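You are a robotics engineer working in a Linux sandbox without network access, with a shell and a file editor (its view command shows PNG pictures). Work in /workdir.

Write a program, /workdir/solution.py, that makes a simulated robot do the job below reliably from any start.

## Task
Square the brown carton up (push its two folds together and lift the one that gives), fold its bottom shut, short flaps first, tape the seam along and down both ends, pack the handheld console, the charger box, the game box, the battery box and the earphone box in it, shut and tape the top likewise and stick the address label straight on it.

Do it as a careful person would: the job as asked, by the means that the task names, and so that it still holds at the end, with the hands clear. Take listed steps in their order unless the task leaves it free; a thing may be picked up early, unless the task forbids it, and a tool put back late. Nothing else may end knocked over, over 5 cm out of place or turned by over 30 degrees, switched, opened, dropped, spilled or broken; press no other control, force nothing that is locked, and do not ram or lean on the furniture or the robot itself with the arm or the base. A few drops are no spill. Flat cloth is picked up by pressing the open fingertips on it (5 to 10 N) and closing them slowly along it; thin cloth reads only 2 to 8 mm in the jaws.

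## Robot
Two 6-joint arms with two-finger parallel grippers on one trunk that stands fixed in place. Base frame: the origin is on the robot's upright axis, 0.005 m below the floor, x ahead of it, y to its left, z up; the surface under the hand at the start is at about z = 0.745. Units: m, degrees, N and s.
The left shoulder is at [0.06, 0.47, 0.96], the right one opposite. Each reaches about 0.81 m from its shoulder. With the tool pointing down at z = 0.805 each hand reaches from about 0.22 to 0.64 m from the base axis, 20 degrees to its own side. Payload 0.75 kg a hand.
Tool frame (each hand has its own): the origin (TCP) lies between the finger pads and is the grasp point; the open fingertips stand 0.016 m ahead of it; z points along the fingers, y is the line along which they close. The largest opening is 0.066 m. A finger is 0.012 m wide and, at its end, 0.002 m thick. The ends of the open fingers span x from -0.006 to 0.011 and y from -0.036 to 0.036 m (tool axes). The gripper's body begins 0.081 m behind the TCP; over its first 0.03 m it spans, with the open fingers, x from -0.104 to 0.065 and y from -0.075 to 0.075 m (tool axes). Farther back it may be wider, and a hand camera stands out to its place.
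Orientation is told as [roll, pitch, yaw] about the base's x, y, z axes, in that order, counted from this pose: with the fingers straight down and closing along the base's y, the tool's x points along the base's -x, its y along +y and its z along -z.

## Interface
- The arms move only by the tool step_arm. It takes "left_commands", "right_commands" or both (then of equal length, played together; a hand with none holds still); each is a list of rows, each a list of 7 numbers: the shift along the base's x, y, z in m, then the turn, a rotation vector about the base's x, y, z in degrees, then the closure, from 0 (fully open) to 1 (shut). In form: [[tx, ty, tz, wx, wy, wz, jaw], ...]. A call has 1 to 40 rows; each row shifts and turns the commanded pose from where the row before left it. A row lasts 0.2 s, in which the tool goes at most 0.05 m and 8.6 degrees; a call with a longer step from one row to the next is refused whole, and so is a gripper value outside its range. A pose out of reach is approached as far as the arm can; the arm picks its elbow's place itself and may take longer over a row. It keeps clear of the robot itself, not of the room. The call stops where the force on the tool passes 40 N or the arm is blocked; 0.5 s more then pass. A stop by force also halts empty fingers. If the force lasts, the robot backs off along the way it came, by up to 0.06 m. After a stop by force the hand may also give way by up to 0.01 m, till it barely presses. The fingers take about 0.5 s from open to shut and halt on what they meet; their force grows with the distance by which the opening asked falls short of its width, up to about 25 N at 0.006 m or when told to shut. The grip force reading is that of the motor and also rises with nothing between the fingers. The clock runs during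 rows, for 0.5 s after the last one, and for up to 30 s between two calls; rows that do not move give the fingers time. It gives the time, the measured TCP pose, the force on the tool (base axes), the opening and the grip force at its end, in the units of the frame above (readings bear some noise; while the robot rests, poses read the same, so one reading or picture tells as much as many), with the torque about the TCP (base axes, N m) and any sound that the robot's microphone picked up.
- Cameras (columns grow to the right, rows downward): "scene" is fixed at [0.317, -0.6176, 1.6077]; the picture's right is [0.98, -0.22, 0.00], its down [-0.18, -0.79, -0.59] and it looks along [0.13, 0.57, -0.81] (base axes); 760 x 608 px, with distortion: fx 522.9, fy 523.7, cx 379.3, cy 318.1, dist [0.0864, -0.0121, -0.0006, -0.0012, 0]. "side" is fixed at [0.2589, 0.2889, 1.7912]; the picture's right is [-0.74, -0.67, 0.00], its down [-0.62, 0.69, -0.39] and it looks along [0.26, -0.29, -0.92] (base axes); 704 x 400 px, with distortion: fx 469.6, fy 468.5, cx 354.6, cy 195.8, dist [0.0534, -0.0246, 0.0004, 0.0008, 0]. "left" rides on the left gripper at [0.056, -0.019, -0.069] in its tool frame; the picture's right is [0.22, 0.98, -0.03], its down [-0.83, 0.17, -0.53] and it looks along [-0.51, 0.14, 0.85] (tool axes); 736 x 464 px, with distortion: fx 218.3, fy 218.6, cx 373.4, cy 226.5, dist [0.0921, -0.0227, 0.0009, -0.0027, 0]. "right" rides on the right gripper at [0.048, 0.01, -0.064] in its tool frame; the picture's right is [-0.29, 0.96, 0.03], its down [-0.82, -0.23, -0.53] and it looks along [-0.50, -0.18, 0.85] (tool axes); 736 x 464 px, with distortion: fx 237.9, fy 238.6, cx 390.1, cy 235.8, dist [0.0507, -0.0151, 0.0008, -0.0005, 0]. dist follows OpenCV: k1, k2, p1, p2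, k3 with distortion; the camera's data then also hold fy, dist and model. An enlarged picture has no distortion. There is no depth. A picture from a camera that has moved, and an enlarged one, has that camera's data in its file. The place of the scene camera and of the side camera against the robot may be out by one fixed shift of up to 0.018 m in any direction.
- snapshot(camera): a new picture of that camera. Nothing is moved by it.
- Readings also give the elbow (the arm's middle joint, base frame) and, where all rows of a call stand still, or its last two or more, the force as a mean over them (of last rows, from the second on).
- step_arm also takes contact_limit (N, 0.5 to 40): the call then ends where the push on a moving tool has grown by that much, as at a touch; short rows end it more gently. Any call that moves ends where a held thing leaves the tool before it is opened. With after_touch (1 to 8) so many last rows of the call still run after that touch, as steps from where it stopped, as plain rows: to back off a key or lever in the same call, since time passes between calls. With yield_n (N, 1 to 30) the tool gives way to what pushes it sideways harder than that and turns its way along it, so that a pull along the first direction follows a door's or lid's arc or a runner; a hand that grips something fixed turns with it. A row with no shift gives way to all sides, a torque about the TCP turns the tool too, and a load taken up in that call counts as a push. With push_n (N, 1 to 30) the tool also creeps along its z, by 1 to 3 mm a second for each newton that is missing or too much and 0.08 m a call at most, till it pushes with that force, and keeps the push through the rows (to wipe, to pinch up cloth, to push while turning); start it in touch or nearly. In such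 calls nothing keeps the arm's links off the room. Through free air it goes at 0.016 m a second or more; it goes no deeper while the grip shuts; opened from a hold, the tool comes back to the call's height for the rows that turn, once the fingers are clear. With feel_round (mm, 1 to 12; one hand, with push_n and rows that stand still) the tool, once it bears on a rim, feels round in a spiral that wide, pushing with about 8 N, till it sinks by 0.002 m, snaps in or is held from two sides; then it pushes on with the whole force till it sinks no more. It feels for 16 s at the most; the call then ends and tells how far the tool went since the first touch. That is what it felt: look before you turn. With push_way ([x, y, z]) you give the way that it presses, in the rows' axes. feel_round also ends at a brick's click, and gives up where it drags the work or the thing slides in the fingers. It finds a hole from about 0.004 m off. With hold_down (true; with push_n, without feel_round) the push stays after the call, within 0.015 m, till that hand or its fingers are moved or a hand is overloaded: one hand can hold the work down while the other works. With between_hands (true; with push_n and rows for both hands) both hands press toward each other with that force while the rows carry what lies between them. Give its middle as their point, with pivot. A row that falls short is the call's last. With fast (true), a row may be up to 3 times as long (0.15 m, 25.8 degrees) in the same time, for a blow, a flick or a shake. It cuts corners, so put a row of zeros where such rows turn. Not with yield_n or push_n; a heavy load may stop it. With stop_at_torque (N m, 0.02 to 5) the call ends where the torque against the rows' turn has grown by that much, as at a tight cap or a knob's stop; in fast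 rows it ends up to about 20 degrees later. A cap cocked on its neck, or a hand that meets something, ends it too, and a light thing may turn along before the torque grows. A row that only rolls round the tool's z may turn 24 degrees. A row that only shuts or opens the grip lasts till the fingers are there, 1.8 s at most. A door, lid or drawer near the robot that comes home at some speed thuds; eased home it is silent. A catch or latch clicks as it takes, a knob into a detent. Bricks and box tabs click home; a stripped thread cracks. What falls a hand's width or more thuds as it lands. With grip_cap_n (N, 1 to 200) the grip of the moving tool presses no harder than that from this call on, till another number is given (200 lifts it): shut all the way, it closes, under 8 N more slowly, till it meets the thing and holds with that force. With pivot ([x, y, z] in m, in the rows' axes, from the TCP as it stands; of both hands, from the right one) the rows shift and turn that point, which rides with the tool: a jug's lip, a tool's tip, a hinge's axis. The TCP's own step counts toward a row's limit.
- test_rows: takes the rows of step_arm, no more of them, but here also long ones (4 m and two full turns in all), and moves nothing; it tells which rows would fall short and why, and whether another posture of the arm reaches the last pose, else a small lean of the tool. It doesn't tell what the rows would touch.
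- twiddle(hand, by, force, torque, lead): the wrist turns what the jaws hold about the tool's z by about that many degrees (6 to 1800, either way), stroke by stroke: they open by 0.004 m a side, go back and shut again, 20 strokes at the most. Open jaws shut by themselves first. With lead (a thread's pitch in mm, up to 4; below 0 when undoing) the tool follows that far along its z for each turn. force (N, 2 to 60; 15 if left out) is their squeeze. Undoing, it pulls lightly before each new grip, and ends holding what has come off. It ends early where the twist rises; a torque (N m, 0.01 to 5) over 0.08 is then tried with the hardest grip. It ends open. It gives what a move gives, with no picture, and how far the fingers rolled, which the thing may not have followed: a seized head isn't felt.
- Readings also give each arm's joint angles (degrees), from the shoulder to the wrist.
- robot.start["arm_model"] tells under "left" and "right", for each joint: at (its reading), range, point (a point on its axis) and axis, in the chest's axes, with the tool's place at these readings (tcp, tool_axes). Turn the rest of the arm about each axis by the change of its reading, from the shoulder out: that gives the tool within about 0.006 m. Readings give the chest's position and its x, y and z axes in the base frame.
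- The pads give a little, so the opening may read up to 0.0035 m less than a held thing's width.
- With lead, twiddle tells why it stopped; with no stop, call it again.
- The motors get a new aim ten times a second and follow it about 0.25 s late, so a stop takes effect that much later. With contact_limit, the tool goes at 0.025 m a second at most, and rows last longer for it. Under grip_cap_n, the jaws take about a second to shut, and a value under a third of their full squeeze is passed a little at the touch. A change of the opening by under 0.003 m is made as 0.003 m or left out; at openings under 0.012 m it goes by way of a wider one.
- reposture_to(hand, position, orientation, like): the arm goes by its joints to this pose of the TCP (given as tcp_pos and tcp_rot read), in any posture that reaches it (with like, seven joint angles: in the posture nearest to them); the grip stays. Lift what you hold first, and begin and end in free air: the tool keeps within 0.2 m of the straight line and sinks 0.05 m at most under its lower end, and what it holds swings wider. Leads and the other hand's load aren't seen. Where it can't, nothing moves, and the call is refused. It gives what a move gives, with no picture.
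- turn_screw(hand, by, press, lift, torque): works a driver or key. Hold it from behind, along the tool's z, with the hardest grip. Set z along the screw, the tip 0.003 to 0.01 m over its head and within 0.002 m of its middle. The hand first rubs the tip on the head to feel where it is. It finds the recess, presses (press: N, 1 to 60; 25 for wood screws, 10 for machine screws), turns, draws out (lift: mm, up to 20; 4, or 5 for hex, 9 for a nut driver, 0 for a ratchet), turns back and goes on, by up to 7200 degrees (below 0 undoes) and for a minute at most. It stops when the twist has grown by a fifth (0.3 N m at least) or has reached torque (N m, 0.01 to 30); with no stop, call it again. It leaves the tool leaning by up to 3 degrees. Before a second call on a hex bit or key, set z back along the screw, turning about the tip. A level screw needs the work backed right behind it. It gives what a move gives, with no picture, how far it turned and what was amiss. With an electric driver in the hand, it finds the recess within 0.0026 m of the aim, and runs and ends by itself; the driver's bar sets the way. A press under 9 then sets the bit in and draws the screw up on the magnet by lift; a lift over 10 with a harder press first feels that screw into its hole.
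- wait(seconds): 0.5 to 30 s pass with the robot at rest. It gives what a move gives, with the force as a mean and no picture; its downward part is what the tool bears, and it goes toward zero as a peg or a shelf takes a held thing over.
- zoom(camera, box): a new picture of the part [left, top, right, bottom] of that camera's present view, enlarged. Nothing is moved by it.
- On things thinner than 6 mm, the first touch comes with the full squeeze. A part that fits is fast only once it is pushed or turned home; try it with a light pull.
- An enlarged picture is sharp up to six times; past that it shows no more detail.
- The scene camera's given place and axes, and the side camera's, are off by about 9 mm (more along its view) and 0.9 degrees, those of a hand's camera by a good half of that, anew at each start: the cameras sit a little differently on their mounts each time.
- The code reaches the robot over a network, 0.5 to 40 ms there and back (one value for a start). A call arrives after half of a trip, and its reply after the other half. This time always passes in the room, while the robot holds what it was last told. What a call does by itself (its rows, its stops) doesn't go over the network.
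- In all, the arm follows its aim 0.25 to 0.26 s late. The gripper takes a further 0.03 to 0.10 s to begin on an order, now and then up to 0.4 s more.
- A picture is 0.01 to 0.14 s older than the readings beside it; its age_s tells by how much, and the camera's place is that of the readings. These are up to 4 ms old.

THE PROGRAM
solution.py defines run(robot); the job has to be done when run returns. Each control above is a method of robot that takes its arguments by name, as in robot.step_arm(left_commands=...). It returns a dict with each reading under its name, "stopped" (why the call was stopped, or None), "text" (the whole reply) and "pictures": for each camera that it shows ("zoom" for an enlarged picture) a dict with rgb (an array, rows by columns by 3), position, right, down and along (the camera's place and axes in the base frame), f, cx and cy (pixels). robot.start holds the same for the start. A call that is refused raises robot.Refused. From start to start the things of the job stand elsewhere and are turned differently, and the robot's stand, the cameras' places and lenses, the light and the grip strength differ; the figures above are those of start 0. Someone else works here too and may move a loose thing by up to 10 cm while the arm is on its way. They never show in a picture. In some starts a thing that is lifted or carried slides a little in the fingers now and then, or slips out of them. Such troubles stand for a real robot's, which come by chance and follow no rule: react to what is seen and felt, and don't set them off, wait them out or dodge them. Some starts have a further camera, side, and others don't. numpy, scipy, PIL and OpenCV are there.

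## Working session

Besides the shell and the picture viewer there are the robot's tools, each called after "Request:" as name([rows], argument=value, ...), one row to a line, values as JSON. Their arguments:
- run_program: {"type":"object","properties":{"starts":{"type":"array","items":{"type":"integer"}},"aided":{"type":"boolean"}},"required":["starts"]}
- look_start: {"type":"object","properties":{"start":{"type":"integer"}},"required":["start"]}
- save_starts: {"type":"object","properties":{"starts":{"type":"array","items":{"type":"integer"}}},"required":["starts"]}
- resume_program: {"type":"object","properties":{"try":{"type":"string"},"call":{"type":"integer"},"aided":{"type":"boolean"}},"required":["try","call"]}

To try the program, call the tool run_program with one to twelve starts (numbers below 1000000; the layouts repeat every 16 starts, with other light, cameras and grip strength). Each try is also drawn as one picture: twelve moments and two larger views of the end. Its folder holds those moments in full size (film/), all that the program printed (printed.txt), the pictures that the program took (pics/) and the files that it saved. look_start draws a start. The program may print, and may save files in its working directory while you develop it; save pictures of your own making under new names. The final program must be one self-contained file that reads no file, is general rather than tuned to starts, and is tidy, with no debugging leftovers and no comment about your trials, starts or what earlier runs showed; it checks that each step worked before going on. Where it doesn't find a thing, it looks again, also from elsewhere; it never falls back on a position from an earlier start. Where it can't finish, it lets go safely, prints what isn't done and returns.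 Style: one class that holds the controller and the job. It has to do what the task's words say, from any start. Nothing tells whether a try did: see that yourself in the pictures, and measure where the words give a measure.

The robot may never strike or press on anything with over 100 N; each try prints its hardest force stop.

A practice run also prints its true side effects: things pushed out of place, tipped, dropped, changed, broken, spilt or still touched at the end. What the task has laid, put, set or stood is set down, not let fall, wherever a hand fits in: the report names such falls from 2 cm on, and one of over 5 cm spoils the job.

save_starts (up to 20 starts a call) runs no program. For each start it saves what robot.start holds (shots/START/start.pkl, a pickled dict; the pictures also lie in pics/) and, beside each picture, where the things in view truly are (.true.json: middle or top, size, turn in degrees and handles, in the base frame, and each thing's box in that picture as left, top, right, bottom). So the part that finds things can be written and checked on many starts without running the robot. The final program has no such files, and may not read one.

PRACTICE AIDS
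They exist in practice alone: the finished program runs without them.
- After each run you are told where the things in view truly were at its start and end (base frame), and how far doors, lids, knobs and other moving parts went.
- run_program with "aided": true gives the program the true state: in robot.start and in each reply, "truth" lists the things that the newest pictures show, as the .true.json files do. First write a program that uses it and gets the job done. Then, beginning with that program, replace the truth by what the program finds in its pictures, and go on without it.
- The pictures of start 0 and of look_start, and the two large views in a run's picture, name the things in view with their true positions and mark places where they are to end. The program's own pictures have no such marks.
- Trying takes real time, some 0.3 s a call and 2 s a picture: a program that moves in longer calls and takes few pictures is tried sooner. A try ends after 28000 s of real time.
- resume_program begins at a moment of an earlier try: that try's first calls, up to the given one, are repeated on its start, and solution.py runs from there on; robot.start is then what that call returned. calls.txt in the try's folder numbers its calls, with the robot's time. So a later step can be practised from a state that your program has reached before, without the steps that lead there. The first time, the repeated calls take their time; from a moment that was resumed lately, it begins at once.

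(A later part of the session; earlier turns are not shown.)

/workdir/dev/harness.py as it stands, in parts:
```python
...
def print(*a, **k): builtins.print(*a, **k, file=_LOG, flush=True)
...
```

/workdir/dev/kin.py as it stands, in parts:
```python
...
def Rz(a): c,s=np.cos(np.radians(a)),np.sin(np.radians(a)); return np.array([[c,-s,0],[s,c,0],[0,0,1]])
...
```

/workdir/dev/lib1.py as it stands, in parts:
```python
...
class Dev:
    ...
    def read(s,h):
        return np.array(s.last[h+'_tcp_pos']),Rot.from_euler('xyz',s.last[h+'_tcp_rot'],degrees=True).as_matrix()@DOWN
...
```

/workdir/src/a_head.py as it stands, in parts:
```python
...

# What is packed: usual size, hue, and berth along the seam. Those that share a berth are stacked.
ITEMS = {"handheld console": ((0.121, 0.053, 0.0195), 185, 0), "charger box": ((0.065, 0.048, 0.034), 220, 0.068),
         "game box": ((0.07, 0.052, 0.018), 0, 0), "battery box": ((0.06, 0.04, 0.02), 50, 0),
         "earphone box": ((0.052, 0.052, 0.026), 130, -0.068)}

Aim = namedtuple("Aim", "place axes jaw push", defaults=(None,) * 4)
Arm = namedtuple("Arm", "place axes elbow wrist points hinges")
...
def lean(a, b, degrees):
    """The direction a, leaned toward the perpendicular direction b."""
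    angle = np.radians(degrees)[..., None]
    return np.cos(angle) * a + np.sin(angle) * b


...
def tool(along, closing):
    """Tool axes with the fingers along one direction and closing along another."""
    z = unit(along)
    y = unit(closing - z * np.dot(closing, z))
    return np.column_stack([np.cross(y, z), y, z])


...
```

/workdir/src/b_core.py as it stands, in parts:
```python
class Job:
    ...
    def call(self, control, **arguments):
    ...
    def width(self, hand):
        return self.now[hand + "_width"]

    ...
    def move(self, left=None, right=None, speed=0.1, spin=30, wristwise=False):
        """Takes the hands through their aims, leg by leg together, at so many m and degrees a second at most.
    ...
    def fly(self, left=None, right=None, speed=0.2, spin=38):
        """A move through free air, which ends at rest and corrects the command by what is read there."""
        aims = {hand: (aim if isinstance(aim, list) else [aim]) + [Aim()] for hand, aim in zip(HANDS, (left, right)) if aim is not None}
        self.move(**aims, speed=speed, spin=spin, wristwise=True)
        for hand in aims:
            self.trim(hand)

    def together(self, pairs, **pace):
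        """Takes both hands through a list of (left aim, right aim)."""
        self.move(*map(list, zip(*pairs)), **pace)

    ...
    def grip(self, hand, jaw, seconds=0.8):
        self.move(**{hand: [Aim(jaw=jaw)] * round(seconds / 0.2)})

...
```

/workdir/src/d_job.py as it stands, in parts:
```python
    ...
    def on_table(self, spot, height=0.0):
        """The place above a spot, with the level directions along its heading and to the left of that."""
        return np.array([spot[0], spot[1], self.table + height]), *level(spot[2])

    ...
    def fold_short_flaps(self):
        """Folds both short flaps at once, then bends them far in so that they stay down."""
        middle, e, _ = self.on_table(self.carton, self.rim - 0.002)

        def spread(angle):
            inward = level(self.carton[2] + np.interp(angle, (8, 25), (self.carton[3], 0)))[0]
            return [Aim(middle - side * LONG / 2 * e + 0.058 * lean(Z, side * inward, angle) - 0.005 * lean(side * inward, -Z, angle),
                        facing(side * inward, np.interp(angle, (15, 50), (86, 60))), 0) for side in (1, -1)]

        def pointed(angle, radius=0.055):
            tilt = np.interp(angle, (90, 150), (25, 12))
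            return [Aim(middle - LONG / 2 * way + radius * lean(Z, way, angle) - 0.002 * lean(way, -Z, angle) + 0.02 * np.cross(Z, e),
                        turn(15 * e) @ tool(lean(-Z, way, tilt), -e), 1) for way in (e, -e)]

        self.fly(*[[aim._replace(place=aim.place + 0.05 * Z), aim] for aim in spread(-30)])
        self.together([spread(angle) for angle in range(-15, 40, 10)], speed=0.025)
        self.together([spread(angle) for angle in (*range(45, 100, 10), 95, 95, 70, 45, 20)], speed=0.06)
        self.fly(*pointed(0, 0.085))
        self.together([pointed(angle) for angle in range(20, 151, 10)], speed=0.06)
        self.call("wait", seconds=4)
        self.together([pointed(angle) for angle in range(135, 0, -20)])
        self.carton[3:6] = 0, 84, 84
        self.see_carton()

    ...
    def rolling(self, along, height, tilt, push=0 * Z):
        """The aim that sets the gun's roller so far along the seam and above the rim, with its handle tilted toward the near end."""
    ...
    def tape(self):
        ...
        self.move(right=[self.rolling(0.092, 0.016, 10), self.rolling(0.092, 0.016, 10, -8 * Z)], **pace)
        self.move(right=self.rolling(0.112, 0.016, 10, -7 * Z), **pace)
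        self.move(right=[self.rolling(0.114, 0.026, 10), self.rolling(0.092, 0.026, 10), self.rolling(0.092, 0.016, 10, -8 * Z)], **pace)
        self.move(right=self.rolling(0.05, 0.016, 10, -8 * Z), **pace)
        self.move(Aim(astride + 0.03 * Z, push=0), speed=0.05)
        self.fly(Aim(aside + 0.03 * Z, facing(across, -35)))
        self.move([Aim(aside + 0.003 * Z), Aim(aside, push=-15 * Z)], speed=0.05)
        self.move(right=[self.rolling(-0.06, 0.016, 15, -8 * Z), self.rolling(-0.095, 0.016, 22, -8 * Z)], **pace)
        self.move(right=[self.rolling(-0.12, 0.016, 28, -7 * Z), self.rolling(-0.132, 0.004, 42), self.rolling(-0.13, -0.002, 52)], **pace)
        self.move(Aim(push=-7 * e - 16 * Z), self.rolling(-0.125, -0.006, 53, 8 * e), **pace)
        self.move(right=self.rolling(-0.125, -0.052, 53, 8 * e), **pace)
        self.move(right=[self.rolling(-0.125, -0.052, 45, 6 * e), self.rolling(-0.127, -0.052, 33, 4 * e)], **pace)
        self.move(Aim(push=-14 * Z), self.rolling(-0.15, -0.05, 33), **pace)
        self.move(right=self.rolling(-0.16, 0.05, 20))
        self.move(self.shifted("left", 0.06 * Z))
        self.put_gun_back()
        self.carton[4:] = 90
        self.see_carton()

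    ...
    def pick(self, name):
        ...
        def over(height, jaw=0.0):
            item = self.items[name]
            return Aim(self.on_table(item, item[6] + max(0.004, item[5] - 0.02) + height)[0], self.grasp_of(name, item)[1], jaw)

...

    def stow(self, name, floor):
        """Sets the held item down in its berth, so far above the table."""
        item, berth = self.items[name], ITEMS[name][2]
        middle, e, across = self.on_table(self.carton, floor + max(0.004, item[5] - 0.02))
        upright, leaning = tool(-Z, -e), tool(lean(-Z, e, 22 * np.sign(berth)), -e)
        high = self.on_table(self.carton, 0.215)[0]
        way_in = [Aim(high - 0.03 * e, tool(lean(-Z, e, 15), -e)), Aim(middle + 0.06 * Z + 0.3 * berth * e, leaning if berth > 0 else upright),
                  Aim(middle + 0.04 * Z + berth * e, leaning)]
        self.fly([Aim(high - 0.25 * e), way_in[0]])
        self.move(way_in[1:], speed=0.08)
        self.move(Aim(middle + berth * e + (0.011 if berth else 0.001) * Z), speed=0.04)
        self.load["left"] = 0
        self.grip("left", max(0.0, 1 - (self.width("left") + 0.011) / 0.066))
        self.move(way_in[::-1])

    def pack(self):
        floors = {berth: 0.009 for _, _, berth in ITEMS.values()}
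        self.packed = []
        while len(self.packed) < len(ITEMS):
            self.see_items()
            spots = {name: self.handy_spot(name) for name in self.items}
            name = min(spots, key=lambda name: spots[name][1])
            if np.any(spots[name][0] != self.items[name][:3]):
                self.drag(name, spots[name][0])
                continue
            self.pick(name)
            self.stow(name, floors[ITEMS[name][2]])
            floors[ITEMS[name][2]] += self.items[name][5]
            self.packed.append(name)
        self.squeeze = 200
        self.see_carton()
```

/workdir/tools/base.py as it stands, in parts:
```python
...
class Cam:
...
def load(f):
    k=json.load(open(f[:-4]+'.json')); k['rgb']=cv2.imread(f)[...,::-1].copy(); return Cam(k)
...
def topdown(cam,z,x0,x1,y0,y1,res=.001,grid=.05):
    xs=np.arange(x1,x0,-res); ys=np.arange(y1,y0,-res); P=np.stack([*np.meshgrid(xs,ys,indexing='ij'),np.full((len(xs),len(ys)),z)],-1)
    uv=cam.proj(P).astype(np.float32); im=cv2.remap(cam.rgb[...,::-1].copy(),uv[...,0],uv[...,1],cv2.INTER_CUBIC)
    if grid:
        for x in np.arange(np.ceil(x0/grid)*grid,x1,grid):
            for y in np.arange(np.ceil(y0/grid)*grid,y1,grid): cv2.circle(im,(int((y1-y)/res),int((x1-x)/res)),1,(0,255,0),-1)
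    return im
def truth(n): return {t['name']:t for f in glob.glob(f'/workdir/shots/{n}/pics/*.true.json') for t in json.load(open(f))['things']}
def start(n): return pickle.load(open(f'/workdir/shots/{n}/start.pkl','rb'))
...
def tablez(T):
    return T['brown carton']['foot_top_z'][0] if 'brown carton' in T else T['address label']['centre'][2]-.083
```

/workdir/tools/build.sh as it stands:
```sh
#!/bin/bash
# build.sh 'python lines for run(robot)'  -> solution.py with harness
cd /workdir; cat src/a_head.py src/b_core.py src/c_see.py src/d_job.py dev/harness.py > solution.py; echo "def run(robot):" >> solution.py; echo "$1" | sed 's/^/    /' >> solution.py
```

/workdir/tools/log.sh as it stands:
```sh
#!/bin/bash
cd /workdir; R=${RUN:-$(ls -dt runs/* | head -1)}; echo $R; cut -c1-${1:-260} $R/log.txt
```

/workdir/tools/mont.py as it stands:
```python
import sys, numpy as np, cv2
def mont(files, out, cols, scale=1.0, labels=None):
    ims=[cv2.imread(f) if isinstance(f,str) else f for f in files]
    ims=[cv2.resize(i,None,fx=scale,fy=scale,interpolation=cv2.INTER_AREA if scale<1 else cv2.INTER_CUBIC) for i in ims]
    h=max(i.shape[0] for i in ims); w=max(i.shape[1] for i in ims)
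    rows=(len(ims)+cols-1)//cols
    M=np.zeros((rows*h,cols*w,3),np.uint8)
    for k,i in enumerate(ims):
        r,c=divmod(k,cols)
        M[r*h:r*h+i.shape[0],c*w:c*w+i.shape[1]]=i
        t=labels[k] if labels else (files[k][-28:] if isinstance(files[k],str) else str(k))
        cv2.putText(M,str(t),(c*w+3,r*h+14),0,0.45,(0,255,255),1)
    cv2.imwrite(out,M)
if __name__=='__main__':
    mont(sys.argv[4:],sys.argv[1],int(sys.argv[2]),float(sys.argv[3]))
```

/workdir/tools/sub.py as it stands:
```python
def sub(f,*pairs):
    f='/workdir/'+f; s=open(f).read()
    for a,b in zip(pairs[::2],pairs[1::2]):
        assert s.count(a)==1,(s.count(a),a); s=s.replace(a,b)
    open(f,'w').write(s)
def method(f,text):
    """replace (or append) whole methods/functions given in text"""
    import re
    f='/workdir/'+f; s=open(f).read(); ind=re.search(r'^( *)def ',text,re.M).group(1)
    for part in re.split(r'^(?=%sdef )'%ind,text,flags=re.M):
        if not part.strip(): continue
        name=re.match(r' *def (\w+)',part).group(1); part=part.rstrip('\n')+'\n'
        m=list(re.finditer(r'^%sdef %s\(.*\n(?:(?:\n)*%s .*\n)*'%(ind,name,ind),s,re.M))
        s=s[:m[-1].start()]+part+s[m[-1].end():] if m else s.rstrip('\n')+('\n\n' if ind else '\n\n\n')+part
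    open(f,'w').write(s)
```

```bash
cd /workdir && tools/log.sh 200
```

```text
runs/065_start9
== pack call 217 t 388 cpu 0
   218 l [391, 412, 1032] err [1, -2, -1] F [3, -1, 1] w 66 q3 87 backT=-69 backW=90 leftW=89 rightW=89 C[514, 51, 792] -93/90
   222 l [365, 464, 818] err [0, 1, 1] F [0, 1, 0] w 66 q3 129 backT=-69 leftB=89 leftW=89 rightW=89 C[514, 51, 792] -93/90
  item handheld console [   0.365    0.463 -125.       0.12     0.053    0.019    0.008]
   224 l [365, 465, 786] err [0, 2, -1] F [1, 0, -1] w 66 q3 130 backT=-69 leftB=89 leftW=89 rightW=89 C[514, 51, 792] -93/90
   225 l [365, 463, 754] err [0, 0, 2] F [0, 1, -1] w 66 q3 131 backT=-69 leftB=89 leftW=89 rightW=89 C[514, 51, 792] -93/90
   226 l [364, 463, 752] err [-1, 0, 0] F [0, 1, 1] w 52 q3 131 backT=-69 leftB=89 leftW=89 rightW=89 C[514, 51, 792] -93/90
   227 l [367, 462, 819] err [2, -1, 2] F [0, 0, -1] w 52 q3 129 backT=-69 leftB=89 leftW=89 rightW=89 C[514, 51, 792] -93/90
   228 l [439, 81, 957] err [1, -3, 2] F [0, 0, -2] w 52 q3 64 backT=-69 backW=90 frontT=-67 leftB=89 leftW=89 rightW=89 C[514, 51, 792] -93/90
   229 l [436, 56, 792] err [-1, 2, -1] F [-4, 5, -1] w 52 q3 54 backB=90 backW=90 frontB=90 frontT=-67 leftB=89 leftW=89 rightB=89 rightW=89 C[514, 51, 792] -93/90
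   230 l [438, 54, 756] err [1, 0, 2] F [0, 0, 0] w 52 q3 56 backB=90 backW=90 frontB=90 frontT=-67 leftB=89 leftW=89 rightB=89 rightW=89 C[514, 51, 792] -93/90
   231 l [437, 55, 753] err [0, 0, -1] F [-9, 11, -2] w 64 q3 56 backB=90 backW=90 frontB=90 frontT=-67 leftB=89 leftW=89 rightB=89 rightW=89 C[514, 51, 792] -93/90
   232 l [438, 84, 955] err [0, 0, 0] F [0, -1, -1] w 64 q3 64 backT=-69 backW=90 frontT=-67 leftB=89 leftW=89 rightW=89 C[514, 51, 792] -93/90
   233 l [385, 413, 1037] err [-4, -1, 4] F [-1, 0, -1] w 64 q3 87 backT=-69 backW=90 leftW=89 rightW=89 C[514, 51, 792] -93/90
   237 l [448, 346, 827] err [2, 1, -2] F [0, 0, -1] w 64 q3 105 backT=-69 backW=90 frontB=90 leftB=89 leftW=89 C[514, 51, 792] -93/90
  item charger box [  0.446   0.345 147.      0.069   0.051   0.036   0.008]
   239 l [446, 345, 797] err [0, 0, -2] F [0, -1, -2] w 64 q3 106 backB=90 backW=90 frontB=90 leftB=89 leftW=89 C[514, 51, 792] -93/90
   240 l [448, 344, 764] err [2, -1, 0] F [0, -1, -1] w 64 q3 107 backB=90 backW=90 frontB=90 leftB=89 leftW=89 C[514, 51, 792] -93/90
   241 l [446, 344, 762] err [0, -1, -2] F [0, 0, 1] w 50 q3 107 backB=90 backW=90 frontB=90 leftB=89 leftW=89 C[514, 51, 792] -93/90
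   242 l [449, 344, 829] err [3, -1, 0] F [1, 0, -2] w 50 q3 105 backT=-69 backW=90 frontB=90 leftB=89 leftW=89 C[514, 51, 792] -93/90
   243 l [440, 85, 957] err [1, 0, 2] F [1, -1, -1] w 50 q3 64 backT=-69 backW=90 frontT=-67 leftB=89 leftW=89 rightW=89 C[514, 51, 792] -93/90
   244 l [434, -13, 805] err [0, 0, 0] F [2, -1, 0] w 50 q3 59 backB=90 backT=-69 backW=90 frontB=90 frontT=-67 rightB=89 rightW=89 C[514, 51, 792] -93/90
   245 l [433, -15, 775] err [0, -2, -1] F [-3, 1, -1] w 50 q3 60 backB=90 backW=90 frontB=90 frontT=-67 leftB=89 rightB=89 rightW=89 C[514, 51, 792] -93/90
   246 l [434, -15, 774] err [0, -2, -2] F [0, -1, -1] w 61 q3 60 backB=90 backW=90 frontB=90 frontT=-67 leftB=89 rightB=89 rightW=89 C[514, 51, 792] -93/90
   247 l [440, 86, 953] err [1, 2, -2] F [1, 0, 0] w 61 q3 64 backT=-69 backW=90 frontT=-67 leftB=89 leftW=89 rightW=89 C[514, 51, 792] -93/90
   248 l [394, 412, 1031] err [4, -2, -2] F [-2, 0, -1] w 66 q3 87 backT=-69 backW=90 leftW=89 rightW=89 C[514, 51, 792] -93/90
   252 l [475, 452, 818] err [-1, 0, 1] F [0, 0, 0] w 66 q3 103 backT=-69 leftB=89 leftW=89 rightW=89 C[514, 51, 792] -93/90
  item game box [ 0.476  0.452 -5.     0.075  0.055  0.019  0.008]
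   254 l [476, 452, 787] err [0, 0, 0] F [0, 0, -1] w 66 q3 104 backT=-69 leftB=89 leftW=89 rightW=89 C[514, 51, 792] -93/90
   255 l [474, 453, 752] err [-2, 1, 0] F [0, 1, -1] w 66 q3 104 backT=-69 leftB=89 leftW=89 rightW=89 C[514, 51, 792] -93/90
   256 l [474, 453, 751] err [-2, 1, -1] F [1, 1, 2] w 54 q3 104 backT=-69 leftB=89 leftW=89 rightW=89 C[514, 51, 792] -93/90
   257 l [475, 455, 818] err [-1, 3, 1] F [1, -1, 0] w 54 q3 103 backT=-69 leftB=89 leftW=89 rightW=89 C[514, 51, 792] -93/90
   258 l [435, 83, 957] err [-3, -1, 2] F [1, 0, 1] w 54 q3 64 backT=-69 backW=90 frontT=-67 leftB=89 leftW=89 rightW=89 C[514, 51, 792] -93/90
   259 l [438, 54, 813] err [1, 0, 1] F [0, -1, 0] w 54 q3 53 backB=90 backW=90 frontB=90 frontT=-67 leftB=89 leftW=89 rightB=89 rightW=89 C[514, 51, 792] -93/90
   260 l [438, 54, 774] err [1, 0, 1] F [0, -1, -1] w 54 q3 55 backB=90 backW=90 frontB=90 frontT=-67 leftB=89 leftW=89 rightB=89 rightW=89 C[514, 51, 792] -93/90
   261 l [437, 55, 773] err [0, 0, 0] F [1, -1, -1] w 65 q3 55 backB=90 backW=90 frontB=90 frontT=-67 leftB=89 leftW=89 rightB=89 rightW=89 C[514, 51, 792] -93/90
   262 l [439, 87, 954] err [0, 2, -1] F [1, 0, -1] w 65 q3 64 backT=-69 backW=90 frontT=-67 leftB=89 leftW=89 rightW=89 C[514, 51, 792] -93/90
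   263 l [390, 417, 1030] err [0, 3, -2] F [-3, 0, -3] w 65 q3 87 backT=-69 backW=90 leftW=89 rightW=89 C[514, 51, 792] -93/90
   267 l [549, 345, 817] err [-1, 1, 0] F [1, 0, -1] w 65 q3 76 backT=-69 frontT=-67 leftB=89 leftW=89 rightW=89 C[514, 51, 792] -93/90
  item battery box [   0.55     0.344 -125.       0.064    0.043    0.021    0.008]
   269 l [551, 344, 788] err [1, 0, 1] F [1, 0, 0] w 65 q3 77 backT=-69 frontB=90 frontT=-67 leftB=89 leftW=89 C[514, 51, 792] -93/90
   270 l [551, 342, 752] err [1, -2, 0] F [-1, 0, -1] w 65 q3 78 backT=-69 frontB=90 frontT=-67 leftB=89 leftW=89 C[514, 51, 792] -93/90
   271 l [550, 343, 749] err [0, -1, -3] F [-2, -1, 2] w 42 q3 78 backT=-69 frontB=90 frontT=-67 leftB=89 leftW=89 C[514, 51, 792] -93/90
   272 l [550, 343, 815] err [0, -1, -2] F [0, 0, -2] w 42 q3 76 backT=-69 frontB=90 frontT=-67 leftB=89 leftW=89 C[514, 51, 792] -93/90
   273 l [439, 85, 953] err [1, 0, -2] F [1, -2, 0] w 42 q3 64 backT=-69 backW=90 frontT=-67 leftB=89 leftW=89 rightW=89 C[514, 51, 792] -93/90
   274 l [436, 51, 833] err [-1, -3, 2] F [0, -1, -1] w 42 q3 52 backB=90 backT=-69 backW=90 frontB=90 frontT=-67 rightW=89 C[514, 51, 792] -93/90
   275 l [436, 51, 794] err [-1, -3, 2] F [-1, 0, -1] w 42 q3 55 backB=90 backW=90 frontB=90 frontT=-67 leftB=89 leftW=89 rightB=89 rightW=89 C[514, 51, 792] -93/90
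   276 l [435, 52, 792] err [-2, -3, 0] F [0, -2, -2] w 53 q3 55 backB=90 backW=90 frontB=90 frontT=-67 leftB=89 leftW=89 rightB=89 rightW=89 C[514, 51, 792] -93/90
   277 l [437, 84, 955] err [-1, 0, 0] F [-1, 0, -1] w 53 q3 64 backT=-69 backW=90 frontT=-67 leftB=89 leftW=89 rightW=89 C[514, 51, 792] -93/90
   278 l [391, 416, 1032] err [2, 2, 0] F [-1, 0, -1] w 66 q3 87 backT=-69 backW=90 leftW=89 rightW=89 C[514, 51, 792] -93/90
   282 l [579, 459, 822] err [-3, 0, 1] F [3, 0, -1] w 66 q3 70 backT=-69 backW=90 leftW=89 rightW=89 C[514, 51, 792] -93/90
  item earphone box [   0.582    0.459 -120.       0.055    0.055    0.028    0.008]
   284 l [581, 460, 791] err [-1, 1, 0] F [-1, 0, -2] w 66 q3 71 backT=-69 backW=90 leftW=89 rightW=89 C[514, 51, 792] -93/90
   285 l [579, 459, 752] err [-3, 0, -4] F [-11, 0, -1] w 66 q3 72 backT=-69 backW=90 leftW=89 rightW=89 C[514, 51, 792] -93/90
   286 l [580, 459, 752] err [-2, 0, -4] F [-8, 1, -1] w 54 q3 72 backT=-69 backW=90 leftW=89 rightW=89 C[514, 51, 792] -93/90
   287 l [582, 459, 822] err [0, 0, 1] F [1, 0, 0] w 54 q3 70 backT=-69 backW=90 leftW=89 rightW=89 C[514, 51, 792] -93/90
   288 l [442, 80, 957] err [3, -4, 2] F [1, -1, 0] w 54 q3 64 backT=-69 backW=90 frontT=-67 leftB=89 leftW=89 rightW=89 C[514, 51, 792] -93/90
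   289 l [441, 117, 814] err [1, -6, 17] F [3, -5, 17] w 54 q3 50 backB=90 backT=-69 backW=90 frontB=90 frontT=-67 leftB=89 leftW=89 C[514, 51, 792] -93/90
  !! 290 stopped in row 4 (left hand): the force on the tool passed its limit at 47 N (the readings are from after the stop); the commanded pose is now the measured one ['stopped in row 4 (left hand):
   290 l [444, 111, 815] err [3, -11, 47] F [1, -1, 4] w 54 q3 51 backB=90 backT=-69 backW=90 frontB=90 frontT=-67 leftB=89 leftW=89 C[514, 51, 792] -93/90
  File "solution.py", line 816, in pack
  File "solution.py", line 800, in stow
  File "solution.py", line 360, in move
  File "solution.py", line 853, in play
  File "solution.py", line 325, in play
RuntimeError: the arms were stopped: stopped in row 4 (left hand): the force on the tool passed its limit at 47 N (the readings are from after the stop); the commanded pose is now the measured one

   290 l [444, 111, 815] err [0, 0, 0] F [2, -2, 4] w 54 q3 50 r [337, -155, 1061] err [0, 0, 0] F [-2, -3, -7] w 66 q3 85 backB=90 backT=-69 backW=90 frontB=90 frontT=-67 leftB=89 leftW=89 C[514, 51,
```

```bash
cd /workdir && cat > tmp/ed.py <<'EOF'
exec(open('/workdir/tools/sub.py').read())
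method('src/d_job.py','''
    def stow(self, name, floor):
        """Sets the held item down in its berth, so far above the table. In an end berth the hand leans, to clear the short flap."""
        item, berth = self.items[name], ITEMS[name][2]
        middle, e, _ = self.on_table(self.carton, max(0.005, item[5] - 0.02))

        def over(along, height, tilt):
            return Aim(middle + along * e + height * Z, tool(lean(-Z, e, tilt), -e))

        tilt = 24 * np.sign(berth)
        way_in = [over(-0.03, 0.21, 15), over(-0.01, 0.15, 0), over(0.95 * berth, 0.105, tilt), over(berth, floor + 0.035, tilt)]
        self.fly([Aim(middle - 0.25 * e + 0.21 * Z), way_in[0]])
        self.move(way_in[1:], speed=0.08)
        self.move(over(berth, floor + 0.002 + abs(tilt) / 2400, tilt), speed=0.04)
        self.load["left"] = 0
        self.grip("left", max(0.0, 1 - (self.width("left") + 0.011) / 0.066))
        self.move(way_in[::-1])
''')
sub('src/d_job.py',"item[6] + max(0.004, item[5] - 0.02)","item[6] + max(0.005, item[5] - 0.02)")
EOF
python3 tmp/ed.py; tools/build.sh "s=Aided(robot); drive(s,chain(s))"; python3 tools/dry2.py 9 | grep -A1 pack;  tools/build.sh "s=Aided(robot,'064_start9/end'); drive(s,chain(s),'pack','long2',('short2','slide3','long2'))"
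```

```text
pack lq3=47@232
short2 gap=43@242
```

Request:
resume_program(try="064_start9", call=217, aided=true)

```text
start 9: the program ran to its end; ended at 566 s after 102 calls; force stops 1, the hardest at 40 N; side effects: pk carton back top is still touched; pk carton front top is still touched; picture: runs/066_start9/film.png
truly, at the start (base frame, m): brown carton middle [0.445, 0.083, 0.742], turned -89.0 degrees; handheld console middle [0.365, 0.463, 0.758], turned -125.0 degrees; brown carton inside top [0.4, 0.082, 0.819], turned -89.0 degrees; charger box middle [0.446, 0.345, 0.766], turned 147.0 degrees; game box middle [0.476, 0.452, 0.758], turned -5.0 degrees; battery box middle [0.55, 0.344, 0.759], turned -125.0 degrees; earphone box middle [0.582, 0.459, 0.762], turned -120.0 degrees; address label middle [0.39, -0.376, 0.823], turned -91.0 degrees; brown carton back bottom flap middle [0.359, -0.069, 0.751], turned to 0.0 degrees (shut 90.0, open 0.0); brown carton right bottom flap middle [0.363, -0.104, 0.744], turned to -0.0 degrees (shut 90.0, open 0.0); brown carton back wall middle [0.448, -0.067, 0.751], turned to 178.0 degrees (shut 90.0, open 0.0); brown carton front bottom flap middle [0.356, 0.081, 0.742], turned to 0.0 degrees (shut 90.0, open 0.0); brown carton right wall middle [0.448, -0.102, 0.744], turned to 2.0 degrees (shut 90.0, open 0.0); brown carton left bottom flap middle [0.359, 0.116, 0.748], turned to 0.0 degrees (shut 90.0, open 0.0); brown carton left wall middle [0.444, 0.118, 0.748], turned to 2.0 degrees (shut 90.0, open 0.0); brown carton back top flap middle [0.536, -0.065, 0.751], turned to 0.0 degrees (shut 90.0, open 0.0)
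truly, at the end (base frame, m): brown carton middle [0.487, 0.073, 0.792], turned -33.0 degrees; handheld console middle [0.445, 0.009, 0.753], turned -123.0 degrees; brown carton inside top [0.445, 0.009, 0.748], turned -33.0 degrees; charger box middle [0.51, -0.034, 0.765], turned -123.0 degrees; game box middle [0.456, 0.01, 0.772], turned 57.0 degrees; battery box middle [0.46, 0.01, 0.793], turned -123.0 degrees; earphone box middle [0.393, 0.052, 0.761], turned -41.0 degrees; address label middle [0.39, -0.376, 0.823], turned -91.0 degrees; brown carton back top flap middle [0.409, -0.048, 0.88], turned to 14.2 degrees (shut 90.0, open 0.0); brown carton front top flap middle [0.48, 0.063, 0.879], turned to 18.8 degrees (shut 90.0, open 0.0); brown carton back wall middle [0.404, -0.056, 0.792], turned to 90.4 degrees (shut 90.0, open 0.0); brown carton left top flap middle [0.384, 0.049, 0.844], turned to 82.8 degrees (shut 90.0, open 0.0); brown carton right top flap middle [0.508, -0.032, 0.846], turned to 80.3 degrees (shut 90.0, open 0.0); brown carton left wall middle [0.352, 0.069, 0.792], turned to 89.6 degrees (shut 90.0, open 0.0); brown carton back bottom flap middle [0.425, -0.024, 0.742], turned to 90.1 degrees (shut 90.0, open 0.0); brown carton front bottom flap middle [0.466, 0.041, 0.742], turned to 90.1 degrees (shut 90.0, open 0.0)
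truly, parts that move: brown carton back bottom flap turns from 90 (shut) to 0 (open) degrees: 0 at the start, 0 to 90.2 on the way, 90.1 at the end; brown carton right bottom flap turns from 90 (shut) to 0 (open) degrees: -0 at the start, -0 to 89.9 on the way, 89.8 at the end; brown carton back wall turns from 90 (shut) to 0 (open) degrees: 178 at the start, 90.4 to 178 on the way, 90.4 at the end; brown carton front bottom flap turns from 90 (shut) to 0 (open) degrees: 0 at the start, 0 to 90.2 on the way, 90.1 at the end; brown carton right wall turns from 90 (shut) to 0 (open) degrees: 2 at the start, 2 to 89.6 on the way, 89.6 at the end; brown carton left bottom flap turns from 90 (shut) to 0 (open) degrees: 0 at the start, 0 to 89.9 on the way, 89.8 at the end; brown carton left wall turns from 90 (shut) to 0 (open) degrees: 2 at the start, 2 to 89.6 on the way, 89.6 at the end; brown carton back top flap turns from 90 (shut) to 0 (open) degrees: 0 at the start, -69.1 to 14.2 on the way, 14.2 at the end
```

```bash
cd /workdir && tools/log.sh 200
```

```text
runs/066_start9
== pack call 217 t 388 cpu 0
  item handheld console [   0.365    0.463 -125.       0.12     0.053    0.019    0.008]
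  item charger box [  0.446   0.345 147.      0.069   0.051   0.036   0.008]
  item game box [ 0.476  0.452 -5.     0.075  0.055  0.019  0.008]
  item battery box [   0.55     0.344 -125.       0.064    0.043    0.021    0.008]
  item earphone box [   0.582    0.459 -120.       0.055    0.055    0.028    0.008]
  carton [  0.437   0.055 -92.862   0.572   0.      0.1   -67.7   -69.1  ] -> [  0.437   0.055 -92.862   0.572   0.      0.1   -67.7   -69.   ] backT=-69 backW=90 frontT=-67 leftW=89 rightW=89 C[514, 
== short2 call 297 t 510 cpu 1
   298 l [442, 200, 890] err [-2, 0, 1] F [0, 0, -1] w 64 q3 109 r [428, -90, 889] err [-2, 0, -1] F [1, 0, -2] w 66 q3 108 frontT=-67 leftB=89 leftW=89 rightB=89 rightW=89 C[514, 51, 792] -93/90
   299 l [444, 142, 893] err [3, 5, 1] F [-1, 6, 0] w 64 q3 106 r [436, -33, 892] err [3, -4, -1] F [0, -4, -1] w 66 q3 100 backT=-69 frontT=-67 leftB=89 leftT=29 leftW=89 rightB=89 rightT=30 rightW=8
   300 l [441, 150, 897] err [-1, -1, -1] F [-1, 0, -1] w 64 q3 107 r [432, -43, 898] err [0, -1, 0] F [-1, -1, -1] w 66 q3 103 backT=-69 frontT=-67 leftB=89 leftT=46 leftW=89 rightB=89 rightT=45 righ
   301 l [463, 167, 927] err [0, -1, 0] F [0, -1, 0] w 0 q3 98 r [451, -61, 926] err [0, -1, -1] F [0, 1, -1] w 0 q3 83 backT=-69 frontT=-67 leftB=89 leftT=46 leftW=89 rightB=89 rightT=45 rightW=89 C[
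   302 l [461, 129, 801] err [0, -7, 5] F [1, -4, 2] w 0 q3 94 r [455, -19, 806] err [2, 10, 11] F [5, 10, 1] w 0 q3 72 backB=90 frontB=90 leftB=89 leftT=141 leftW=89 rightB=89 rightT=136 rightW=89 C[
   304 l [463, 153, 896] err [2, 0, 1] F [-1, 0, -1] w 0 q3 99 r [450, -45, 896] err [-2, 1, 0] F [0, 0, 0] w 0 q3 83 backT=-69 frontT=-67 leftB=89 leftT=82 leftW=89 rightB=89 rightT=79 rightW=89 C[51
   305 l [326, 225, 1047] err [-1, 0, -2] F [-1, 0, 0] w 66 q3 90 r [341, -157, 1060] err [3, -3, -1] F [0, 1, 1] w 66 q3 84 backT=-69 backW=90 frontT=-67 leftT=82 leftW=89 rightT=79 rightW=89 C[516, 
  carton [  0.437   0.055 -92.862   0.     84.     84.    -67.7   -69.   ] -> [  0.44    0.055 -93.434   0.571  82.9    79.9   -67.7   -69.   ] backT=-69 backW=90 frontT=-67 leftT=82 leftW=89 rightT=7
== slide3 call 309 t 542 cpu 1
   310 l [447, 189, 804] err [-1, 0, 0] F [0, 0, -1] w 0 q3 90 r [431, -77, 803] err [0, 2, -1] F [-1, -1, -2] w 0 q3 100 backB=90 backW=90 leftB=89 leftT=82 leftW=89 rightB=89 rightT=79 rightW=89 C[5
   311 l [316, 69, 806] err [2, -2, 2] F [0, 0, 0] w 0 q3 116 r [525, -100, 806] err [-1, 1, 2] F [1, 1, -1] w 0 q3 73 backW=90 leftB=89 leftT=82 leftW=89 rightB=89 rightT=79 rightW=89 C[470, 41, 792]
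   312 l [312, 73, 865] err [1, -1, 1] F [0, 0, -1] w 0 q3 114 r [529, -103, 864] err [0, 1, 0] F [1, 1, -2] w 0 q3 71 backW=90 leftB=89 leftT=82 leftW=89 rightB=89 rightT=79 rightW=89 C[470, 41, 792]
   313 l [321, 212, 1057] err [1, -2, 2] F [0, 1, 0] w 66 q3 92 r [336, -164, 1050] err [-2, 1, -1] F [1, 0, -2] w 66 q3 81 backT=-68 backW=90 frontT=-67 leftT=82 leftW=89 rightT=79 rightW=89 C[470, 4
  carton [  0.42   -0.015 -39.      0.571  82.9    79.9   -67.7   -69.   ] -> [  0.422  -0.019 -38.928   0.447  82.8    79.8   -67.6   -68.9  ] backT=-68 backW=90 frontT=-67 leftT=82 leftW=89 rightT=7
== long2 call 317 t 558 cpu 2
   318 l [473, 147, 843] err [-1, 4, -4] F [-16, 5, -1] w 66 q3 56 r [303, -143, 844] err [-1, -1, -1] F [1, 0, -1] w 66 q3 127 backB=90 backT=-68 backW=90 frontB=90 frontT=-67 leftT=82 leftW=89 right
  !! 319 stopped in row 22 (right hand): the force on the tool passed its limit at 40 N (the readings are from after the stop); the commanded pose is now the measured one ['stopped in row 22 (right ha
   319 l [442, 86, 887] err [54, 48, 36] F [-7, 7, -4] w 66 q3 69 r [383, -46, 871] err [-13, -18, 20] F [7, 8, -1] w 66 q3 91 backB=90 backT=14 backW=90 frontB=90 frontT=18 leftT=82 leftW=89 rightT=8
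  File "solution.py", line 626, in fold_long_flaps
  File "solution.py", line 371, in together
  File "solution.py", line 360, in move
  File "solution.py", line 855, in play
  File "solution.py", line 325, in play
RuntimeError: the arms were stopped: stopped in row 22 (right hand): the force on the tool passed its limit at 40 N (the readings are from after the stop); the commanded pose is now the measured one

   319 l [442, 86, 887] err [0, 0, 0] F [-6, 7, -3] w 66 q3 68 r [383, -46, 871] err [0, 0, 0] F [2, 1, -3] w 66 q3 93 backB=90 backT=14 backW=90 frontB=90 frontT=18 leftT=82 leftW=89 rightT=80 C[487,
```

```bash
cd /workdir
cat > tmp/lay.py <<'EOF'
exec(open('/workdir/tools/base.py').read())
np.set_printoptions(precision=3,suppress=True,linewidth=200)
ims=[]
for n in range(16):
    T={}
    for m in [n]+[k for k in (16,25,32,41,50,57,67,73,84,101,118,135) if k%16==n]: T={**truth(m),**T}
    L=T.get('address label'); o=[]
    for k,t in T.items():
        if 'board' in k and t['centre'][1]<0 or 'gun' in k or 'feeder' in k:
            R=Rz(L['yaw']+90); o+=[k[:9],(np.array(t['centre'])-L['centre'])@R,round(t['yaw']-L['yaw'])]
    print(n,np.array(L['centre']),L['yaw'],*o)
    st=start(n); im=topdown(Cam(st['pictures']['scene']),tablez(T),.15,.85,-.6,.75,.0035,0); 
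    for (x0,x1,y0,y1) in ((.343,.593,-.05,.182),): cv2.rectangle(im,(int((.75-y1)/.0035),int((.85-x1)/.0035)),(int((.75-y0)/.0035),int((.85-x0)/.0035)),(0,255,0),1)
    ims.append(im)
mont(ims,'tmp/lay.png',4)
EOF
python3 tmp/lay.py
```

```text
0 [ 0.314 -0.424  0.828] -101.0
1 [ 0.408 -0.401  0.818] -96.0
2 [ 0.333 -0.416  0.828] -103.0 red tape  [ 0.058  0.118 -0.046] 90
3 [ 0.291 -0.361  0.832] -104.0 red tape  [ 0.058  0.118 -0.046] 90
4 [ 0.354 -0.453  0.831] -106.0
5 [ 0.418 -0.393  0.828] -88.0
6 [ 0.461 -0.352  0.821] -83.0
7 [ 0.345 -0.392  0.823] -92.0 red tape  [ 0.059  0.118 -0.046] 90
8 [ 0.435 -0.358  0.83 ] -85.0 label fee [ 0.026 -0.    -0.038] 0 cream job [ 0.065  0.058 -0.079] 0 red tape  [ 0.06   0.118 -0.046] 90
9 [ 0.39  -0.376  0.823] -91.0 label fee [ 0.026  0.    -0.037] 0 cream job [ 0.065  0.058 -0.079] 0 red tape  [ 0.058  0.119 -0.046] 90
10 [ 0.409 -0.38   0.82 ] -86.0 red tape  [ 0.066  0.123 -0.046] 100
11 [ 0.339 -0.36   0.818] -92.0 red tape  [ 0.059  0.118 -0.047] 90
12 [ 0.408 -0.341  0.827] -72.0
13 [ 0.422 -0.364  0.826] -88.0
14 [ 0.341 -0.365  0.819] -101.0
15 [ 0.415 -0.35   0.826] -85.0 red tape  [ 0.059  0.118 -0.047] 90
```

View /workdir/tmp/lay.png

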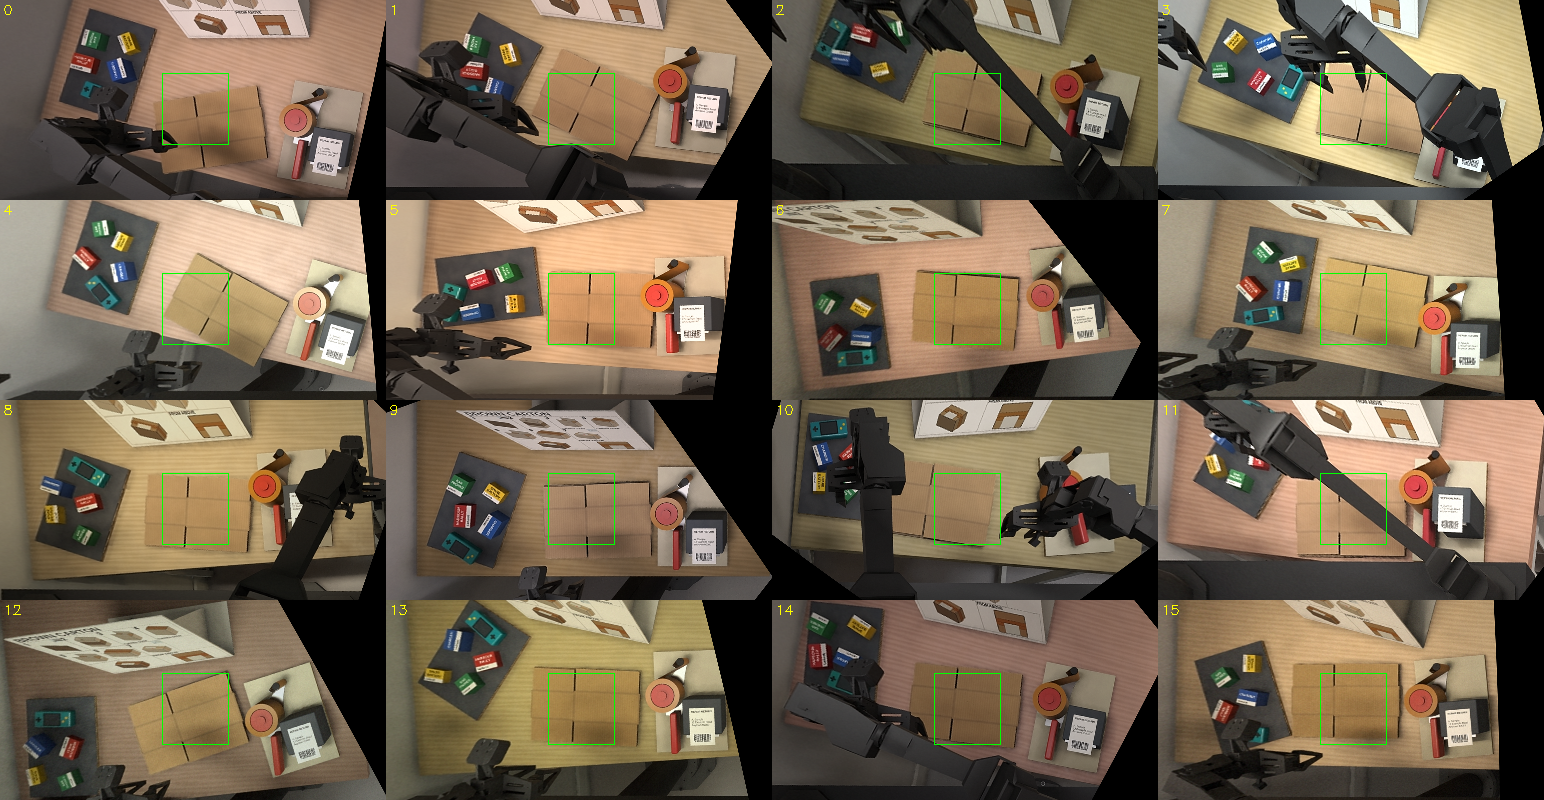

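```bash
cd /workdir && cat > tmp/ed.py <<'EOF'
exec(open('/workdir/tools/sub.py').read())
s=open('src/a_head.py').read(); a=s.index('# What is packed'); b=s.index('Aim = namedtuple')
open('src/a_head.py','w').write(s[:a]+'''# What is packed: usual size, hue, and berth along and across the seam. Those that share a berth are stacked.
ITEMS = {"handheld console": ((0.121, 0.053, 0.0195), 185, (-0.069, 0)), "charger box": ((0.065, 0.048, 0.034), 220, (0, -0.034)),
         "game box": ((0.07, 0.052, 0.018), 0, (0.069, 0.018)), "battery box": ((0.06, 0.04, 0.02), 50, (0, 0.036)),
         "earphone box": ((0.052, 0.052, 0.026), 130, (0, 0.036))}

'''+s[b:])
method('src/d_job.py','''
    def stow(self, name, floor):
        """Sets the held item down in its berth, so far above the table. In an end berth the hand leans, to clear the short flap."""
        along, aside = ITEMS[name][2]
        middle, e, across = self.on_table(self.carton, max(0.005, self.items[name][5] - 0.016))

        def over(along, height, tilt, share=1.0):
            return Aim(middle + along * e + share * aside * across + height * Z, tool(lean(-Z, e, tilt), -e))

        tilt = 24 * np.sign(along)
        way_in = [over(-0.03, 0.21, 15, 0), over(-0.01, 0.15, 0, 0.3), over(0.95 * along, 0.105, tilt, 0.6), over(along, floor + 0.04, tilt)]
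        self.fly([Aim(middle - 0.25 * e + 0.21 * Z), way_in[0]])
        self.move(way_in[1:], speed=0.08)
        self.move(over(along, floor + abs(tilt) / 1600, tilt), speed=0.04)
        self.load["left"] = 0
        self.grip("left", max(0.0, 1 - (self.width("left") + 0.011) / 0.066))
        self.move(way_in[::-1])
''')
sub('src/d_job.py',"item[6] + max(0.005, item[5] - 0.02)","item[6] + max(0.005, item[5] - 0.016)","berth: 0.009 for","berth: 0.005 for",
'''speed=0.06)
        self.call("wait", seconds=4)
        self.together([pointed''','''speed=0.06)
        self.call("wait", seconds=8)
        self.together([pointed''',
"self.rolling(-0.13, -0.002, 52)","self.rolling(-0.13, -0.002, 56)","-0.006, 53, 8 * e","-0.006, 58, 7 * e","-0.052, 53, 8 * e","-0.052, 58, 7 * e")
EOF
python3 tmp/ed.py; tools/build.sh "s=Aided(robot); drive(s,chain(s))"; python3 tools/dry2.py 9 | grep -E -A1 "pack|tape";  tools/build.sh "s=Aided(robot,'064_start9/end'); drive(s,chain(s),'pack','long2',('short2',))"
```

```text
tape1 lq3=47@114 rq5=19@119 gap=41@104
slide2 
--
pack lq3=44@232 llim=7@215
short2 gap=43@242
--
tape2 rq5=18@292 rz=26@296 gap=39@290
t 540
```

Request:
resume_program(try="064_start9", call=217, aided=true)

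```text
start 9: the program ran to its end; ended at 581 s after 109 calls; force stops 0; side effects: none; picture: runs/067_start9/film.png
truly, at the start (base frame, m): brown carton middle [0.445, 0.083, 0.742], turned -89.0 degrees; handheld console middle [0.365, 0.463, 0.758], turned -125.0 degrees; brown carton inside top [0.4, 0.082, 0.819], turned -89.0 degrees; charger box middle [0.446, 0.345, 0.766], turned 147.0 degrees; game box middle [0.476, 0.452, 0.758], turned -5.0 degrees; battery box middle [0.55, 0.344, 0.759], turned -125.0 degrees; earphone box middle [0.582, 0.459, 0.762], turned -120.0 degrees; address label middle [0.39, -0.376, 0.823], turned -91.0 degrees; brown carton back bottom flap middle [0.359, -0.069, 0.751], turned to 0.0 degrees (shut 90.0, open 0.0); brown carton right bottom flap middle [0.363, -0.104, 0.744], turned to -0.0 degrees (shut 90.0, open 0.0); brown carton back wall middle [0.448, -0.067, 0.751], turned to 178.0 degrees (shut 90.0, open 0.0); brown carton front bottom flap middle [0.356, 0.081, 0.742], turned to 0.0 degrees (shut 90.0, open 0.0); brown carton right wall middle [0.448, -0.102, 0.744], turned to 2.0 degrees (shut 90.0, open 0.0); brown carton left bottom flap middle [0.359, 0.116, 0.748], turned to 0.0 degrees (shut 90.0, open 0.0); brown carton left wall middle [0.444, 0.118, 0.748], turned to 2.0 degrees (shut 90.0, open 0.0); brown carton back top flap middle [0.536, -0.065, 0.751], turned to 0.0 degrees (shut 90.0, open 0.0)
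truly, at the end (base frame, m): brown carton middle [0.472, 0.045, 0.792], turned -39.0 degrees; handheld console middle [0.371, 0.027, 0.757], turned -127.0 degrees; brown carton inside top [0.423, -0.015, 0.748], turned -39.0 degrees; charger box middle [0.403, -0.045, 0.762], turned -128.0 degrees; game box middle [0.489, -0.039, 0.757], turned 51.0 degrees; battery box middle [0.448, 0.014, 0.754], turned -127.0 degrees; earphone box middle [0.447, 0.015, 0.779], turned -38.0 degrees; address label middle [0.39, -0.376, 0.823], turned -91.0 degrees; brown carton back top flap middle [0.388, -0.061, 0.876], turned to 29.7 degrees (shut 90.0, open 0.0); brown carton right top flap middle [0.481, -0.062, 0.843], turned to 85.0 degrees (shut 90.0, open 0.0); brown carton back wall middle [0.376, -0.076, 0.792], turned to 90.4 degrees (shut 90.0, open 0.0); brown carton front top flap middle [0.459, 0.029, 0.876], turned to 32.0 degrees (shut 90.0, open 0.0); brown carton left top flap middle [0.366, 0.031, 0.842], turned to 85.3 degrees (shut 90.0, open 0.0); brown carton left wall middle [0.336, 0.054, 0.792], turned to 89.6 degrees (shut 90.0, open 0.0); brown carton right wall middle [0.511, -0.086, 0.792], turned to 89.6 degrees (shut 90.0, open 0.0); red tape gun middle [0.452, -0.256, 0.777], turned -2.0 degrees
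truly, parts that move: brown carton back bottom flap turns from 90 (shut) to 0 (open) degrees: 0 at the start, 0 to 90.2 on the way, 90.1 at the end; brown carton right bottom flap turns from 90 (shut) to 0 (open) degrees: -0 at the start, -0 to 89.9 on the way, 89.8 at the end; brown carton back wall turns from 90 (shut) to 0 (open) degrees: 178 at the start, 90.4 to 178 on the way, 90.4 at the end; brown carton front bottom flap turns from 90 (shut) to 0 (open) degrees: 0 at the start, 0 to 90.2 on the way, 90.1 at the end; brown carton right wall turns from 90 (shut) to 0 (open) degrees: 2 at the start, 2 to 89.6 on the way, 89.6 at the end; brown carton left bottom flap turns from 90 (shut) to 0 (open) degrees: 0 at the start, 0 to 89.9 on the way, 89.8 at the end; brown carton left wall turns from 90 (shut) to 0 (open) degrees: 2 at the start, 2 to 89.6 on the way, 89.6 at the end; brown carton back top flap turns from 90 (shut) to 0 (open) degrees: 0 at the start, -69.5 to 81.3 on the way, 29.7 at the end
```

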